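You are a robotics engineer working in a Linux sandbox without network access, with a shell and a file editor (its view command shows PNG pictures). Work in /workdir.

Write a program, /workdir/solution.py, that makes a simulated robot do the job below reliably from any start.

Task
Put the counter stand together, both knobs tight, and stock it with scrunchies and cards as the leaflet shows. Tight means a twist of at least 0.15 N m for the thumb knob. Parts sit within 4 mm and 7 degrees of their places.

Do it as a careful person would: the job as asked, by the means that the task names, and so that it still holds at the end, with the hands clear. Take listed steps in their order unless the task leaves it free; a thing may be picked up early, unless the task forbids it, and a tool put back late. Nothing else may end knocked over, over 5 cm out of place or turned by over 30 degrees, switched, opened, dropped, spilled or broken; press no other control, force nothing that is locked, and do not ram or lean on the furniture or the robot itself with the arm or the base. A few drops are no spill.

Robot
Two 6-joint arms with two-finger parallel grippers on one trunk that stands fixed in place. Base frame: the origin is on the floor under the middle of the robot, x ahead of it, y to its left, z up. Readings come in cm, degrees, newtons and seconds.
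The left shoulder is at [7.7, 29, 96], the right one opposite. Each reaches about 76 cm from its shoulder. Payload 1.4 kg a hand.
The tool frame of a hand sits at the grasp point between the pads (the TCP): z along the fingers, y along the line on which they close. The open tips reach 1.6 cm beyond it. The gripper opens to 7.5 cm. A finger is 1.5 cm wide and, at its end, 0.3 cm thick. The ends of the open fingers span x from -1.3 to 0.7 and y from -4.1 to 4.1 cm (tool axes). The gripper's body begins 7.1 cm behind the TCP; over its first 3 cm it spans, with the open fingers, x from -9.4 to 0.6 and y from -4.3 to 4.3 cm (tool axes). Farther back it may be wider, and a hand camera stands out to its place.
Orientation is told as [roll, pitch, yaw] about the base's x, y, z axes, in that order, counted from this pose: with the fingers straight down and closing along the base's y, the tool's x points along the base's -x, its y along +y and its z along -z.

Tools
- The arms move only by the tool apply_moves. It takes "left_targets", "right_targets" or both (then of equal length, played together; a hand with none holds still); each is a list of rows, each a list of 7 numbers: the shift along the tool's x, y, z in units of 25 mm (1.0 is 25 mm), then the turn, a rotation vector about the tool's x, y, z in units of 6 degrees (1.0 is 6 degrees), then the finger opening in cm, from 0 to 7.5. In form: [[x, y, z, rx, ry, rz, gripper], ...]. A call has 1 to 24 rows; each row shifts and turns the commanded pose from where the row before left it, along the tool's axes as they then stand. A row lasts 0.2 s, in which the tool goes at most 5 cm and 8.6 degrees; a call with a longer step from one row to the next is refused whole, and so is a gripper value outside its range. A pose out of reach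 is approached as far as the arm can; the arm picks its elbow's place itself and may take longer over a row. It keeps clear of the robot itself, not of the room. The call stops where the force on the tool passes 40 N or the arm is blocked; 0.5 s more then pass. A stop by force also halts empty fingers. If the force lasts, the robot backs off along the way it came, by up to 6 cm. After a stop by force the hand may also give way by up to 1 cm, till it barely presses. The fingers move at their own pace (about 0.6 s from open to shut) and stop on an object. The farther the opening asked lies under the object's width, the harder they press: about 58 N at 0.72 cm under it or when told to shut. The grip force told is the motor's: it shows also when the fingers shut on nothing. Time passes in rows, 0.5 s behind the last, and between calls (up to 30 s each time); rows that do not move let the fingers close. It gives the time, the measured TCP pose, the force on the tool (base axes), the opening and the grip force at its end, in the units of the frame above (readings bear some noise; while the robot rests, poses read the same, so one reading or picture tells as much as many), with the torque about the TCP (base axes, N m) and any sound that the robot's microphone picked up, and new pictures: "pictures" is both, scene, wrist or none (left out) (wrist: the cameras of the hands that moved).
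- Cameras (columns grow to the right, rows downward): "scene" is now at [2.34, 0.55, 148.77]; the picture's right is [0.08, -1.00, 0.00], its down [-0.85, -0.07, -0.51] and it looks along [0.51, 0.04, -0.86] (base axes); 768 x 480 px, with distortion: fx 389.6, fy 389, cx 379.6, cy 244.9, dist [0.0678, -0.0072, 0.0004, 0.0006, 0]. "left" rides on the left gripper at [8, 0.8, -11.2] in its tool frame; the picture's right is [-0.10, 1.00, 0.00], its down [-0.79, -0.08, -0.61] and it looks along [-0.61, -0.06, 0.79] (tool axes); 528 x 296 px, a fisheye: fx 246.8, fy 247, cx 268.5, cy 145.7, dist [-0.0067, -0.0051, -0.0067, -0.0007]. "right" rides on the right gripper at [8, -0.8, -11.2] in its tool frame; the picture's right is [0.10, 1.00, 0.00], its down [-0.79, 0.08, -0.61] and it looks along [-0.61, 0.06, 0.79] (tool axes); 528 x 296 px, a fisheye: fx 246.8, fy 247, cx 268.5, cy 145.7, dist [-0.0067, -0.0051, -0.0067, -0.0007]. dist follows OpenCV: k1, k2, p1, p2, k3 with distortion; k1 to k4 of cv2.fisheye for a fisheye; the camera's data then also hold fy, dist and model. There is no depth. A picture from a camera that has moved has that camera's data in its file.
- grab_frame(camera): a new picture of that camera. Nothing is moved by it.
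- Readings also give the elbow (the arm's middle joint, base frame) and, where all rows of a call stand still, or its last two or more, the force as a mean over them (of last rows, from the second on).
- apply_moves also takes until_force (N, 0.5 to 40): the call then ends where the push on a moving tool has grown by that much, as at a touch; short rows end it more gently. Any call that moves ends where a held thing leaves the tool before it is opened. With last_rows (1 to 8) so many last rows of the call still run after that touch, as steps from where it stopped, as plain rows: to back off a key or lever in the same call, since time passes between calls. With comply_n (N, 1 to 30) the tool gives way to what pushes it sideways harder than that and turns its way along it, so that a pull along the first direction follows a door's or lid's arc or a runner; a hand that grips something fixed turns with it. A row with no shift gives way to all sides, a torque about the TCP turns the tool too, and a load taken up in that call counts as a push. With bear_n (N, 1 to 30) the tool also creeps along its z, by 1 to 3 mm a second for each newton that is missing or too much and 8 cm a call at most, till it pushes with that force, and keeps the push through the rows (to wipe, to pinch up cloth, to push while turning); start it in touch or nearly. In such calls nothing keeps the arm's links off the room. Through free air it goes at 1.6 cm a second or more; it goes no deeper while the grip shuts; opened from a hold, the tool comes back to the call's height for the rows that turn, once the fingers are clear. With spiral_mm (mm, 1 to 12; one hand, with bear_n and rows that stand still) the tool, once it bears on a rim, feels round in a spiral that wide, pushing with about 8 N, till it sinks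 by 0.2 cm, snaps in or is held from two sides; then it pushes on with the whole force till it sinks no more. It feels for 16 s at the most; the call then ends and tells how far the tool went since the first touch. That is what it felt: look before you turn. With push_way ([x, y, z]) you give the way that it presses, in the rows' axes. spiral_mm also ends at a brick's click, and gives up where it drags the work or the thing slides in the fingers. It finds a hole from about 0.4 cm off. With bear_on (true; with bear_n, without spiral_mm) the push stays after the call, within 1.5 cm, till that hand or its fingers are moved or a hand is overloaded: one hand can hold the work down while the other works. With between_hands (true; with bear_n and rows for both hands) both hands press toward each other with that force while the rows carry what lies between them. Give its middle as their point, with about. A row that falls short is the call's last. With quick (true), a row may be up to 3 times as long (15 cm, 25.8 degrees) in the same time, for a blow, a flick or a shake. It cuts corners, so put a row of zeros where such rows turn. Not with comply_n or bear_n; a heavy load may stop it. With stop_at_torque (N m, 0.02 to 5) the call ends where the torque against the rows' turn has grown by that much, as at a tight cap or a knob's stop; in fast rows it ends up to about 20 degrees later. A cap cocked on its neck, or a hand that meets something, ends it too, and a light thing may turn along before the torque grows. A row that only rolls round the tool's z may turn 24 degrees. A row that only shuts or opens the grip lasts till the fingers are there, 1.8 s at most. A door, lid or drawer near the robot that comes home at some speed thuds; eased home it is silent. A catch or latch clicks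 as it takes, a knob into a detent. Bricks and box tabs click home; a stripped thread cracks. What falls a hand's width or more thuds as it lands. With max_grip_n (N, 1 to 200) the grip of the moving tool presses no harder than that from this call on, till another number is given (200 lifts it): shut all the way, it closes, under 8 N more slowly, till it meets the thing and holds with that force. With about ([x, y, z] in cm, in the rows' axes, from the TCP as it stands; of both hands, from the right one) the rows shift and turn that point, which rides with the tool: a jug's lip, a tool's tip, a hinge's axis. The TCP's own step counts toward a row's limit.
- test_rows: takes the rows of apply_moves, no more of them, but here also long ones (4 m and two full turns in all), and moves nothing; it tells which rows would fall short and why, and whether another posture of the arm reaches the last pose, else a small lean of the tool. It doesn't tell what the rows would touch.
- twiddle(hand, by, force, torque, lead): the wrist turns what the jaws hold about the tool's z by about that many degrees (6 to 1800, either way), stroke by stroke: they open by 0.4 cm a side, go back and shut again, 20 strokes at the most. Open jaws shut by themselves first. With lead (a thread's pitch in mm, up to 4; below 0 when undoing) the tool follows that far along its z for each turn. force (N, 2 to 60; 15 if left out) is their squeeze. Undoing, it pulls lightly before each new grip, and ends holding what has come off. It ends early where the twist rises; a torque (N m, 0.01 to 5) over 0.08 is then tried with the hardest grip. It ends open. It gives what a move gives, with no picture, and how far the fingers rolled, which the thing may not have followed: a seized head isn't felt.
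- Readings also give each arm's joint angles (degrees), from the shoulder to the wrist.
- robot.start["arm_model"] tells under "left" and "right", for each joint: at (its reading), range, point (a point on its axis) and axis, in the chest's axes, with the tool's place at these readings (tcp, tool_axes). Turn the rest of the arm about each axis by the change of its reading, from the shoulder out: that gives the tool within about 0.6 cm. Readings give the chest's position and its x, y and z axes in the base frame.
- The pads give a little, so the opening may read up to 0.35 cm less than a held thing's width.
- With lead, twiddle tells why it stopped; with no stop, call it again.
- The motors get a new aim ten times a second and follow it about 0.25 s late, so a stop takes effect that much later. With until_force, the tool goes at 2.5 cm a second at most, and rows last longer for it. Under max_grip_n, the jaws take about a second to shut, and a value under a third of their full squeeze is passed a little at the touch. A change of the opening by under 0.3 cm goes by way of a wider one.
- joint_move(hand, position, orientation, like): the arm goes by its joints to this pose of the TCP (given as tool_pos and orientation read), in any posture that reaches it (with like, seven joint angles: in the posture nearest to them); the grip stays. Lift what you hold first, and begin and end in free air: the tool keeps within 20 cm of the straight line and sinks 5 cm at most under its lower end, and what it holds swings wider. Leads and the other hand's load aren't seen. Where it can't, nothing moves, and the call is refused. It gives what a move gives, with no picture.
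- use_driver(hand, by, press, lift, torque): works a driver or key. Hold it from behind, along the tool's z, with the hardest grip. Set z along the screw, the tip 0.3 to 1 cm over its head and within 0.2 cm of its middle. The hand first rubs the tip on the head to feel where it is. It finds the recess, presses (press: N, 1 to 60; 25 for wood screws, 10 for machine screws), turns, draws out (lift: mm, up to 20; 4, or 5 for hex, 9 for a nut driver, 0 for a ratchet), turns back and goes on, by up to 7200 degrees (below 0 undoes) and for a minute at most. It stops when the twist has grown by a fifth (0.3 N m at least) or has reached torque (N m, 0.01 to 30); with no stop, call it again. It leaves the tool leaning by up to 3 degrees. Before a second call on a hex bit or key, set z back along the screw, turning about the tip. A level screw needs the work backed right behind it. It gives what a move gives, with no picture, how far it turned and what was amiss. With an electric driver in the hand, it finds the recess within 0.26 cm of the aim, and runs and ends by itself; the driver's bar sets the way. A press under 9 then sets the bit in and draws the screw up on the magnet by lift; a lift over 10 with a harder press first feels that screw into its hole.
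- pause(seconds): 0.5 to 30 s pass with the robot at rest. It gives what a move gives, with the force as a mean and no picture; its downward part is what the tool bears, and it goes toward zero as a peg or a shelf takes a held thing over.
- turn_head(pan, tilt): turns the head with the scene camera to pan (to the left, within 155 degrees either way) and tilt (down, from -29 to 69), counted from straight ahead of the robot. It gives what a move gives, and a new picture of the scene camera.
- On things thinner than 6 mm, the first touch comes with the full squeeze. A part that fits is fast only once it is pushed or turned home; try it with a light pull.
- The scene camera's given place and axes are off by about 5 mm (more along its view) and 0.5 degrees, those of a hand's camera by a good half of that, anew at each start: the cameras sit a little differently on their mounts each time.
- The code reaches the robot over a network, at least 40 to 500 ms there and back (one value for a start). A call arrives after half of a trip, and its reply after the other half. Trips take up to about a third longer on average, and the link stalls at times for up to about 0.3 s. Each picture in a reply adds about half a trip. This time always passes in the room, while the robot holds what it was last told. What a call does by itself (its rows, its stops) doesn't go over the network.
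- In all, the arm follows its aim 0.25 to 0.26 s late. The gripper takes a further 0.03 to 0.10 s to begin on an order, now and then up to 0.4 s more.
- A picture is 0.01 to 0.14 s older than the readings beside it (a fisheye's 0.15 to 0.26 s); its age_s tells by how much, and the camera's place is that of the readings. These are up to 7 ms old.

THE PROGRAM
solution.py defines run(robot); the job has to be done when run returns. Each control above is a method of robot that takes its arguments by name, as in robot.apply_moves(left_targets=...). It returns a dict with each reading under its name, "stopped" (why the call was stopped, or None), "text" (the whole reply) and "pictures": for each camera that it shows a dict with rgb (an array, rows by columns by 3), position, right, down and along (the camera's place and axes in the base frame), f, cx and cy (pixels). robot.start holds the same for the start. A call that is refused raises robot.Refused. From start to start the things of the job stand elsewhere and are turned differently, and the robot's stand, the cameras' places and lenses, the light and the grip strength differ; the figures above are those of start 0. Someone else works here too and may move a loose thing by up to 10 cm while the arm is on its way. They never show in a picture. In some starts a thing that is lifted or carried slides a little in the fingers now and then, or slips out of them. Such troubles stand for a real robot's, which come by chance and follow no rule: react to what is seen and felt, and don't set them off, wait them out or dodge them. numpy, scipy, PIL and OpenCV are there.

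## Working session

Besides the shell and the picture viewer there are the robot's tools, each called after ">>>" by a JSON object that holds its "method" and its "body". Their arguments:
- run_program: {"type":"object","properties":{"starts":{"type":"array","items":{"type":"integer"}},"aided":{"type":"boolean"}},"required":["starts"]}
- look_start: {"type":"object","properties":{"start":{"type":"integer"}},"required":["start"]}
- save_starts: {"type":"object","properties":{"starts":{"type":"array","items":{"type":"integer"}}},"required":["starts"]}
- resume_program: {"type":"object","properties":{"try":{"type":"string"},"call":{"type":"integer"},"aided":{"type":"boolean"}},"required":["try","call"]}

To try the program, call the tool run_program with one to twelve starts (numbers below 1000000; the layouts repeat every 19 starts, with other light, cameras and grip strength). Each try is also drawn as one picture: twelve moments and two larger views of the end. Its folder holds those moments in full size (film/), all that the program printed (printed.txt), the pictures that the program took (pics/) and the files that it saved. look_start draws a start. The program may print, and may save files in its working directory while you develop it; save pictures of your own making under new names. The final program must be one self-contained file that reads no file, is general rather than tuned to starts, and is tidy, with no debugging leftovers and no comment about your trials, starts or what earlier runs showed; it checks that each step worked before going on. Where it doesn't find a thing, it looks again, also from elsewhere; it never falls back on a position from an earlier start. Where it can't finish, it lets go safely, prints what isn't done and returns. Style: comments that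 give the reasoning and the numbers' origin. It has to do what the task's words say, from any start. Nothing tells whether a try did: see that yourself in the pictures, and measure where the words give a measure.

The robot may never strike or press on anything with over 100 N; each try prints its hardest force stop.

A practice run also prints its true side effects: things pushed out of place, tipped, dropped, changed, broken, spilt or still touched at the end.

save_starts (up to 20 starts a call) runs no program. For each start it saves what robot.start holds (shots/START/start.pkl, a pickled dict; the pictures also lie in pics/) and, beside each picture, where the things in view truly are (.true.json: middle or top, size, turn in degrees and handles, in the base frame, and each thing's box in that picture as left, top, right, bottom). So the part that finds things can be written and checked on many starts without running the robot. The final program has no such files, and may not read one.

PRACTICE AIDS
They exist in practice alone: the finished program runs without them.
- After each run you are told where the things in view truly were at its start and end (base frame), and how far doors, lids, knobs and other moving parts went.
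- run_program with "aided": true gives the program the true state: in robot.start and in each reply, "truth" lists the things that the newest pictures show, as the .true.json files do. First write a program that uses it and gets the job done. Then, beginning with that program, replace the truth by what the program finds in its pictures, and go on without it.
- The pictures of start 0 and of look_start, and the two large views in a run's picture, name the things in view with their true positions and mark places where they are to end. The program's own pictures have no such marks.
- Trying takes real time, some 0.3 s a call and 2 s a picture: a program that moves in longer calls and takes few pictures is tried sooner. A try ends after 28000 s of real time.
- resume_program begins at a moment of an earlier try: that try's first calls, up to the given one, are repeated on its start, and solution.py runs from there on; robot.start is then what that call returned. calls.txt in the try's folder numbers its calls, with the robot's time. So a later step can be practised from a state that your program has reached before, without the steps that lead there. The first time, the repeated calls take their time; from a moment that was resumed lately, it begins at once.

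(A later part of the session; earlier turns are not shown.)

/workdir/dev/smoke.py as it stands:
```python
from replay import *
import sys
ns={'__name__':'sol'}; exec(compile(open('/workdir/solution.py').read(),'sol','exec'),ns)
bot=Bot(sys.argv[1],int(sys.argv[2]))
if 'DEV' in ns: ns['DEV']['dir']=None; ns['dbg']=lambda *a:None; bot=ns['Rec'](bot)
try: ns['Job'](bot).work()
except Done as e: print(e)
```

```bash
cd /workdir/dev; sed -n '/^# -* the job/,/def slide_rack/p' ../solution.py | head -470
```

```text
# ---------------------------------------------------------------- the job

KNOB_REACH = 44.0  # cm from an arm's base, fingers straight down at the height of the knobs
WORK_SPOT = (39, 2)
PATIENCE = 5  # setbacks at one step before it is given up
TIGHT = 0.26  # N m: the task's 0.15, and twice the scatter of the readings on top


def whorl(step, count):
    """Offsets about `step` apart that fill a disc from its middle out, as a sunflower's seeds do."""
    return [step * np.sqrt(i) * np.array([np.cos(2.4 * i), np.sin(2.4 * i)]) for i in range(count)]


class Place:
    """Where a part belongs: a pose on another part."""

    def __init__(self, name, kind, colour, base, local):
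        self.name, self.kind, self.colour, self.base, self.local = name, kind, colour, base, local
        self.thing, self.seat, self.finished = None, local, False

    @property
    def at(self):
        return self.base.at @ self.local

    def takes(self, thing):
        return (thing.kind, thing.colour) == (self.kind, self.colour)

    @property
    def filled(self):
        return self.thing is not None and self.thing.state == "home"

    @property
    def done(self):
        """A knob has to be tightened too, and a card squared."""
        return self.filled and (self.finished or self.kind not in ("knob", "card"))


class Job(Hands):
    def __init__(self, robot):
        super().__init__(robot)
        self.rail, = self.all("rail")
        self.calibrated, self.rack_stood = False, None
        sides, floor = {1: "left", -1: "right"}, PLINTH_TOP - SOCKET_DEPTH

        def pair(kind, colours, base, socket, height):
            return [Place(f"{sides[side]} {colour} {kind}", kind, colour, base,
                          shift(socket[0], side * socket[1], height)) for side, colour in zip(sides, colours)]

        # in the order of the leaflet
        self.places = pair("post", ["wood"] * 2, self.plinth, ROUND_SOCKET, floor)
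        self.places += pair("upright", ["white"] * 2, self.plinth, SQUARE_SOCKET, floor)
        for layer, colours in enumerate(zip(STACKS[1], STACKS[-1])):
            self.places += pair("scrunchie", colours, self.plinth, ROUND_SOCKET, PLINTH_TOP + 1.4 * layer)
        self.places.append(Place("rail", "rail", "white", self.plinth, RAIL_SEAT))
        self.places += pair("knob", ["pink"] * 2, self.rail, (0, SQUARE_SOCKET[1]), RAIL_TOP)
        self.places.append(Place("header", "header", "pink", self.rail, shift(z=SLOT_FLOOR)))
        hem = HOOK_HEIGHT - CARD_HOLE - CARD_PLAY
        self.places += [Place(f"{colour} card", "card", colour, self.rail, shift(-4, HOOKS[colour], hem))
                        for colour in ("orange", "green", "red", "blue")]

    def begin(self):
        """Clears the view, finds the parts, and calibrates the arms on them."""
        for arm in self.arms:
            self.park(arm)
        for pan, tilt in ((0, 55), (10, 50), (-10, 60)):
            view = self.turn_head(pan, tilt)
            self.table, wall = find_table(view)
            self.room = DECK + wall + find_leaflet(view, self.table)
            self.survey(view)
            if self.plinth.state != "lost":
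                break
        else:
            raise Trouble("the plinth is not in sight")
        for arm in self.arms:
            self.calibrate(arm)
            self.park(arm)
        self.calibrated = True

    def bring(self, place, back, short=np.eye(4)):
        """Fetches a part for a place. Returns the arm, the part, and its seat in the base's axes."""
        things = [thing for thing in self.things if place.takes(thing) and thing.state in ("loose", "held")]
        if not things:
            raise Trouble(f"no part found for the {place.name}")
        arm, spin = self.fetch(things, place.at @ short, back)
        for each in self.places:
            each.thing = None if each.thing is arm.load else each.thing
        place.thing, place.seat, place.finished, arm.way_out = arm.load, place.local @ spin, False, back
        return arm, arm.load, place.seat

    def plug(self, place):
        """Puts a post or an upright into its socket, which has only tenths of a millimetre to spare.

        The peg comes down leaning, so that its low edge dips into the socket from some
        millimetres off. It slides till that edge meets the wall, and is stood up from there.
        """
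        arm, peg, seat = self.bring(place, (SOCKET_DEPTH + 1.5) * EZ)
        mouth, radius = seat @ shift(z=SOCKET_DEPTH), 0.8 if peg.round else 1.13
        lean, aside = 16 if peg.round else 14, np.zeros(2)

        def leaning(way, lean, inset, up, sway=0.0):
            return (self.plinth.at @ mouth @ shift(*aside) @ turn(EZ, way) @ shift(radius - inset, 0, up)
                    @ turn(EY, lean) @ turn(EX, sway) @ shift(-radius) @ turn(EZ, -way) @ inv(peg.local))

        def ease(way):
            joints = arm.joints_for(np.array([leaning(way, lean, inset, up) for inset in (0, 0.5) for up in (-0.5, 2)]))
            leeway = arm.leeway(joints).min()
            return leeway if leeway < 0 else min(leeway / 10, arm.clearance(joints, self.solids([peg]), 2).min())

        def depth():
            return -(inv(self.plinth.at @ mouth) @ peg.at)[2, 3]

        way = max(range(45, 405, 30 if peg.round else 90), key=ease)
        along, across, _ = (self.plinth.at @ mouth @ turn(EZ, way))[:3, :3].T
        arm.line(leaning(way, lean, 0.5, 1.2))
        sights = put(self.plinth.at @ mouth, [(0, 0, 0.3), (0, 0, 2)])
        eyes = [arm] + (self.watch(self.other(arm), sights, arm.camera) or [None])
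        for _ in range(5):
            peg.loosen(peg.jolt(0.2, 3))
            self.look(eyes, self.plinth, peg)
            arm.line(leaning(way, lean, 0.5, 0.8))
            self.look(eyes, self.plinth, peg)
            foot = peg.local[:3, 3]
            arm.home_in(leaning(way, lean, 0.5, 0.3), about=foot, within=0.12)
            arm.line(leaning(way, lean, 0.5, -0.5), 0.2)
            arm.press([leaning(way, lean, 0.5 * (1 - i / 7), -0.25) for i in range(8)],
                      [min(i / 2, 2) * along + shake * across - 3.5 * EZ
                       for i, shake in enumerate((0, 0, 1, -1, 1, -1, 0.5, 0))], foot)
            arm.press([leaning(way, lean - (lean + 2) * i / 11, 0, -0.3, 1.5 * np.sin(i * np.pi / 2))
                       for i in range(12)], 1.5 * along - 4.5 * EZ, foot)
            for force in (5, 6, 7):
                arm.press([leaning(60 * i, 2 * (i < 11), 0, -depth() - 0.5) for i in range(12)], -force * EZ, foot)
                if depth() > SOCKET_DEPTH - 0.2:
                    break
            arm.press([arm.at] * 3, 0 * EZ)
            self.plinth.loosen(self.plinth.jolt(0.2, 0.5))
            peg.loosen(peg.jolt(0.2, 2))
            self.look(eyes, self.plinth, peg)
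            miss = (inv(self.plinth.at @ seat) @ peg.at)[:3, 3]
            if miss[2] < -0.7:
                break  # it has met nothing, so it does not sit in the fingers as thought
            if miss[2] < 0.5 and norm(miss[:2]) < 0.8:
                self.release(arm, self.plinth, -3 * arm.at[:3, 2] + EZ)
                peg.attach(self.plinth, seat, spread(0.03, 0.5))  # let go, it stands straight on its flat foot
                if self.look(eyes, peg) is False:
                    place.thing = None
                    raise self.lose(peg, "has not stayed in its socket")
                return
            aside = np.clip(aside - 0.7 * miss[:2], -0.45, 0.45)  # friction would make it miss the same way again
            arm.line(shift(z=depth() + 1.2) @ arm.at, 0.6)
        raise Trouble(f"the {place.name} does not go in")

    def handles(self, arm, peg, track, tilt, swing):
        """Tool poses that hold a peg while the plinth follows a track. A post may turn in the fingers."""
        pegs = track @ peg.local
        if not peg.round:
            return pegs @ pads((0, 0, 9), swing, tilt, 0.8)
        points = (pegs @ shift(z=5))[:, :3, 3]
        return np.array([pads(point, heading(point - arm.linkage.base[:3, 3]) + swing, tilt, 0.8) for point in points])

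    def knob_reach(self, at):
        """How far the harder knob is from its arm's base, with the plinth at a pose."""
        return max(norm((put(at, (SQUARE_SOCKET[0], arm.sign * SQUARE_SOCKET[1], 0)) - arm.linkage.base[:3, 3])[:2])
                   for arm in self.arms)

    def find_track(self):
        """Poses that lead the plinth to the work spot, past the rack and over few loose things."""
        loose = [thing for thing in self.things[2:] if thing.state == "loose" and not thing.parent]
        firm = self.solids(loose + [thing for thing in self.things if self.plinth in (thing, thing.parent)])
        skins = [put(thing.at, thing.skin) * (1, 1, 0) + (0, 0, TABLE + 1) for thing in loose]
        start = np.r_[self.plinth.at[:2, 3], heading(self.plinth.at[:, 0])]
        rim = self.plinth.skin[self.plinth.skin[:, 2] < 1] + EZ
        least = min(firm.gap(put(self.plinth.at, rim)).min() - 0.2, 2)
        legs = {}

        def leg(a, b):
            if (a, b) not in legs:
                count = int(max(norm(np.subtract(a, b)[:2]) / 0.8, abs(a[2] - b[2]) / 2.5)) + 1
                track = np.array([shift(x, y, TABLE) @ turn(EZ, yaw) for x, y, yaw in np.linspace(a, b, count + 1)[1:]])
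                swept = sum((self.plinth.shape.bulk(at) for at in track[::-3]), Shape())
                clear = firm.gap(np.concatenate([put(at, rim) for at in track[::-2]])).min() > least
                hit = {thing for thing, skin in zip(loose, skins) if clear and swept.gap(skin).min() < 2}
                legs[a, b] = track, swept, hit, clear
            return legs[a, b]

        options = []
        for goal in itertools.product((36, 38, 40), range(-4, 9, 2)):
            if self.knob_reach(shift(*goal)) > KNOB_REACH - 1.5:
                continue
            pivots = [goal, (start[0], goal[1]), (goal[0], start[1])]
            if abs(start[2]) > 45:  # it faces away, and needs room to be turned round
                pivots = itertools.product((43, 46), range(-9, 16, 3))
            for pivot, yaw in itertools.product(pivots, (-360, 0, 360)):
                if abs(yaw - start[2]) < 200:
                    stops = [tuple(start), (*pivot, start[2]), (*pivot, yaw), (*goal, yaw)]
                    tracks, swept, hit, clear = zip(*map(leg, stops, stops[1:]))
                    if all(clear):
                        track, hit = np.concatenate(tracks), set().union(*hit)
                        cost = norm(np.subtract(goal, WORK_SPOT)) + 4 * len(hit) + 0.1 * len(track)
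                        options.append((cost, track, sum(swept, Shape()), [thing for thing in loose if thing in hit]))
        if not options:
            raise Trouble("no room to draw the plinth near")
        return min(options, key=lambda option: option[0])[1:]

    def holds(self, arm, pegs, track):
        """The best ways for an arm to hold one of some pegs: (poses that it lasts, ease, joints, how)."""
        stand = [thing for thing in self.things if self.plinth in (thing, thing.parent)]
        room, options = self.solids(stand), []
        for peg in pegs:
            others = sum((thing.shape.bulk(inv(self.plinth.at) @ thing.at)
                          for thing in stand if thing is not peg), Shape())
            styles = (range(-10, 61, 10), range(-60, 61, 20)) if peg.round else (range(40, 71, 10), range(0, 360, 90))
            for tilt, swing in itertools.product(*styles):
                tools = self.handles(arm, peg, track, tilt, swing)
                joints = arm.joints_for(np.array([tools, tools @ shift(z=-4)]))
                fine = (arm.leeway(joints).min(0) > 2).cumprod().astype(bool)
                if fine.any():
                    points, radii = arm.balls(joints[0, fine], 3.6)
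                    gaps = others.gap(np.concatenate([put(inv(at), some) for at, some in zip(track, points)]))
                    gaps = (gaps.reshape(-1, len(radii)) - radii).min(1)
                    fine[fine] = np.minimum(gaps, arm.clearance(joints[0, fine], room, 3.6)) > 1
                unsteady = arm.leeway(joints[0, 0]) < 4.5  # an arm at full stretch sways as it closes in
                ease = -abs(tilt - 25) - (abs(swing) if peg.round else 100) - 600 * unsteady
                options.append((fine.cumprod().sum(), ease, joints[0], (arm, peg, tilt, swing)))
        return sorted(options, key=lambda option: option[:2])[-20:]

    def haul(self, track):
        """Slides the plinth along a track, a hand on a peg at either end, as far as one hold allows."""
        ends = [[place.thing for place in self.places[side:4:2]] for side in (0, 1)]
        options = []
        for order in (ends, ends[::-1]):
            for a, b in itertools.product(*(self.holds(arm, pegs, track) for arm, pegs in zip(self.arms, order))):
                count = min(a[0], b[0])
                count = count and (self.left.apart(a[2][:count], b[2][:count]) > 5).cumprod().sum()
                options.append((count, a[1] + b[1], (a[3], b[3])))
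        count, _, grips = max(options, key=lambda option: option[0] + option[1] / 20 + 10 * (option[0] == len(track)))
        if count < min(len(track), 3):
            raise Trouble("the hands cannot take the plinth by its pegs")
        for arm, peg, *style in grips:
            tool = self.handles(arm, peg, self.plinth.at[None], *style)[0]
            self.close_in(arm, peg, inv(peg.at) @ tool, 3.6, -tool[:3, 2], right_of_way=arm is self.left)
        for arm, peg, *_ in grips:
            arm.grip(0, max_grip_n=8)  # lightly, so that the pegs can turn between the pads
            if abs(arm.width - 1.6) > 0.6:
                raise self.lose(peg, "is not in its socket")
        self.move({arm: arm.steps(arm.leading(arm.reach(self.handles(arm, peg, track[:count], *style))))
                   for arm, peg, *style in grips})
        lag = sum(norm((self.handles(arm, peg, track[:count], *style) - arm.at)[:, :3, 3])
                  for arm, peg, *style in grips)
        at = track[lag.argmin()]
        self.plinth.attach(None, at, self.plinth.sliding(at, 0.7, 2))
        for arm in self.arms:
            arm.press([arm.at] * 2, 0 * EZ)
            arm.grip(3.6)
        for arm in self.arms:
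            arm.line(arm.at @ shift(z=-4))
        if not self.look(self.arms, self.plinth):
            raise self.lose(self.plinth, "did not follow the hands")

    def outlook(self, thing, spots, end):
        """The prospects of some spots for a thing, once the plinth is at the end of its track."""
        leftmost = thing is max(self.all(thing.kind), key=lambda each: each.centre[1])
        place = [place for place in self.places if place.takes(thing)][0 if leftmost else -1]
        now, self.plinth.local = self.plinth.local, end
        goal, handy = place.at, True
        if thing.kind == "knob":  # it has to lie on its own side, where the hand is clear of the hooks
            goal = end @ RAIL_SEAT @ place.local
            handy = [(inv(end) @ at)[1, 3] * np.sign(place.local[1, 3]) > 18 for at in spots]
        prospects = self.prospects(thing, spots, self.ways_home(thing, goal), handy)
        self.plinth.local = now
        return prospects

    def draw_near(self):
        """The knobs are turned from straight above, which the arms can do only close to the robot."""
        for round_ in range(20):
            if self.knob_reach(self.plinth.at) < KNOB_REACH and abs(heading(self.plinth.at[:, 0])) < 6:
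                return
            track, swept, to_move = self.find_track()
            if round_ < 8:  # later the stand is between the arms, so each knob goes to its own side now
                to_move += [knob for knob in self.all("knob", "loose")
                            if self.outlook(knob, [knob.at], track[-1])[0] == np.inf]
            if to_move:
                spots = self.spots(to_move[0], swept)
                self.set_aside(to_move[0], spots, np.minimum(self.outlook(to_move[0], spots, track[-1]), 50))
            else:
                self.haul(track)
        raise Trouble("the plinth does not come near")

    def thread(self, place):
        """Lowers a scrunchie over its post, down onto the stack."""
        post = min(self.all("post"), key=lambda post: norm(post.centre - place.at[:3, 3]))
        above = post.local[2, 3] + POST_LENGTH - place.local[2, 3]
        arm, ring, seat = self.bring(place, (above + 2) * EZ)
        ring.loosen(ring.jolt(0.2, 3))
        self.look([arm], post, ring)
        arm.home_in(shift(z=above + 0.6) @ self.plinth.at @ seat @ inv(ring.local), within=0.15)
        self.look([arm], post, ring)
        slant = arm.at[:3, 2] * (1, 1, 0)  # from slanting fingers it settles a millimetre or two ahead
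        arm.line(pose(0.1 * EZ - 0.6 * norm(slant) * slant) @ self.plinth.at @ seat @ inv(ring.local), 0.5)
        self.release(arm, self.plinth, 4 * EZ)
        ring.attach(self.plinth, seat, ring.sliding(seat, 0.2, 1, 0.1, 2))
        self.plinth.loosen(self.plinth.jolt(0.1, 0.3))
        if self.look([arm], ring) is False:
            raise self.lose(ring, "is not on its post")

    def lay(self, place):
        """Lays the rail over both studs, which have half a millimetre to spare in its holes.

        Rubbing about would find nothing, for the loose uprights sway along. So it pecks.
        """
        arm, rail, seat = self.bring(place, (STUD + 1.5) * EZ)
        holes = [(0, side * SQUARE_SOCKET[1], 0) for side in (1, -1)]
        uprights = [each for each in self.places if each.kind == "upright"]

        def over(up, aside=(0, 0)):
            return self.plinth.at @ seat @ shift(*aside, up) @ inv(rail.local)

        def height(sway):
            """Looks how far the rail's higher end is above its seat."""
            for each in uprights:
                each.thing.attach(self.plinth, each.local, spread(0.02, sway))
            self.plinth.loosen(self.plinth.sliding(self.plinth.at, 0.05, 0.2, 0.05, 0.2))
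            rail.loosen(rail.jolt(0.05, 2))
            if self.look(eyes, rail) is False:
                if arm.load:
                    raise Trouble("the rail sits badly in the fingers")
                raise self.lose(rail, "has come off the uprights")
            return put(inv(self.plinth.at @ seat) @ rail.at, holes)[:, 2].max()

        far = max(uprights, key=lambda each: norm(each.at[:3, 3] - arm.linkage.base[:3, 3]))
        stud = put(far.at, [(0, 0, UPRIGHT_LENGTH - 1), (0, 0, STUD_TIP + 2)])
        eyes = [arm] + self.watch(self.other(arm), stud, arm.camera)
        for aside in whorl(0.05, 12):
            arm.line(over(STUD + 0.8), 0.3)
            height(0.1)
            if arm.peck(over(STUD, aside), put(rail.local, holes), 0.9) and height(2) < STUD - 0.3:
                arm.line(over(-0.3), 0.2)
                for force in (2, 3, 4):
                    arm.press([over(-0.1, way) for way in ring(0.2, count=8)[:, :2]], -force * EZ, rail.local[:3, 3])
                    arm.press([over(0)] * 3, 0 * EZ)
                    if height(2) < 0.5:
                        self.release(arm, self.plinth)
                        rail.attach(self.plinth, seat, spread(0.2, 2.2))
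                        if height(1) > 0.3:
                            raise self.lose(rail, "is not down on the uprights")
                        return
        raise Trouble("the rail does not go over the studs")

    def sway(self, cm):
        """Allows for the rail having swayed on the uprights, which have play in their sockets."""
        self.rail.loosen(spread((cm, cm, 0.02), 0.3))
        for upright in self.all("upright"):
            upright.loosen(spread(0, cm / UPRIGHT_LENGTH / DEG))

    def stroke(self, arm, place, grip):
        """The headings, 7 degrees apart, of the longest clockwise turn that an arm can give a knob."""
        yaws = np.arange(360, -360, -7)
        tools = np.array([[place.at @ shift(z=up) @ turn(EZ, yaw) @ grip for yaw in yaws] for up in (0, 2.1)])
        joints = arm.joints_for(tools)
        # The wrist may stop short of its limit, by a degree for every four that the elbow opens.
        bend = joints[..., 3] - joints[..., 2] / 4
        fine = ((arm.leeway(joints) > 3) & (bend < LIMITS[1, 3])).all(0)
        return max(np.split(yaws, np.flatnonzero(~fine)), key=len)[1:]

    def start_knob(self, place):
        """Sets a knob on its stud, turns it under a light push, and tries with a pull whether the thread has it."""
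        proud = STUD - RAIL_TOP
        arm, knob, _ = self.bring(place, (proud + 1.5) * EZ)
        yaws = self.stroke(arm, place, inv(knob.local))
        if len(yaws) < 5:
            raise Trouble(f"the {place.name} cannot be turned as it is held")

        def over(up, yaw=yaws[0]):
            return place.at @ shift(z=proud + up) @ turn(EZ, yaw) @ inv(knob.local)

        def look(*others):
            knob.loosen(knob.jolt(0.05, 2))
            self.sway(0.15)
            self.look([arm, *others], knob)

        def comes_along(yaw):
            """Lifts the knob 0.6 cm off the stud's tip, and looks whether that end of the rail has come up too."""
            arm.line(over(0.6, yaw), 0.15)
            rise = 0.25 * np.array([0, 0, 1, 1 / place.local[1, 3], 0, 0])
            doubt = np.outer(rise, rise) + spread((0.2, 0.2, 0.05), 0.6)
            fit = Fit(self.view(arm), self.rail.shape, self.rail.at, doubt, self.cover(self.rail))
            return (inv(fit.at @ place.local) @ knob.at)[2, 3] < proud + 0.2

        look()
        arm.travel(over(1.3))
        arm.line(over(0.6), 0.3)
        look(*self.watch(self.other(arm), put(place.at, [0 * EZ, 3 * EZ]), arm.camera))
        self.park(self.other(arm))  # the turning hand needs the room
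        for attempt, aside in enumerate(whorl(0.11, 5)):
            if not attempt or not comes_along(yaws[0]):
                look()
                arm.peck(shift(*aside) @ over(0), knob.local[:3, 3], 0.5, (0,))
            arm.press([over(-0.3, yaw) for yaw in yaws], -3 * EZ, knob.local[:3, 3], led=True)
            look()
            if comes_along(yaws[-1]):
                arm.press([over(up, yaws[-1]) for up in (0.3, 0, -0.3, -0.3)], -2 * EZ, knob.local[:3, 3], led=True)
                arm.press([arm.at] * 2, 0 * EZ)
                self.release(arm, self.rail, 2 * EZ)
                knob.attach(self.rail, place.local @ shift(z=0.5), spread(0.05, 0.5))
                return
            arm.follow(arm.reach(np.array([over(0.3, yaw) for yaw in yaws[::-1]])))
        raise Trouble(f"the {place.name} does not take the thread")

    def screw(self, place):
        """Turns a knob down, stroke by stroke, till it is tight.

        That takes six turns, and then the twist grows by 0.0075 N m a degree. The joints'
        friction reads as a twist too, so what counts is the rise over the free turns.
        """
        if not place.filled:
            self.start_knob(place)
        knob, grip = place.thing, pads((0, 0, 1.65), 0, 14, 0.8)
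        arm = max(self.arms, key=lambda arm: len(self.stroke(arm, place, grip)))
        yaws = self.stroke(arm, place, grip)
        if len(yaws) < 5:
            raise Trouble(f"the {place.name} is too far away to be turned")
        self.park(self.other(arm))
        self.sway(0.2)
        self.close_in(arm, knob, inv(knob.local) @ place.local @ turn(EZ, yaws[0]) @ grip, 4.0, 0.6 * EZ)
        tools = np.array([place.at @ turn(EZ, yaw) @ grip for yaw in yaws])
        felt, twist = [0.08], 0.0
        for _ in range(10 * 360 // np.ptp(yaws)):
            arm.grip(0, max_grip_n=200)
            if abs(arm.width - 2.45) > 0.4:
                raise self.lose(knob, "is not on its stud")
            done = 1
            while done < len(tools) and twist < TIGHT:
                count = 3 if twist < 0.1 else 1
                arm.press(tools[done:done + count], -1.5 * EZ, led=True)
                felt.append(arm.twist())
                done, twist = done + count, felt[-1] - min(np.median(felt), 0.15)
            arm.press([arm.at] * 2, 0 * EZ)
            arm.grip(4.0)
            if twist >= TIGHT:
                print(f"The {place.name} is tight at {twist:.2f} N m.")
                place.finished = True
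                knob.attach(self.rail, place.local, spread(0.03, 0.3))
                arm.line(arm.at @ shift(z=-2.5))
                return
            arm.take_aim()
            arm.follow(arm.reach(tools[::-1]))
        raise Trouble(f"the {place.name} does not get tight")

    def slide_rack(self, end):
```

```bash
cd /workdir/dev; OMP_NUM_THREADS=1 timeout 400 python3 smoke.py 060_start298 60; cp ../solution.py final_061.py.txt
```

```text
diverged 61 apply_moves apply_moves
```

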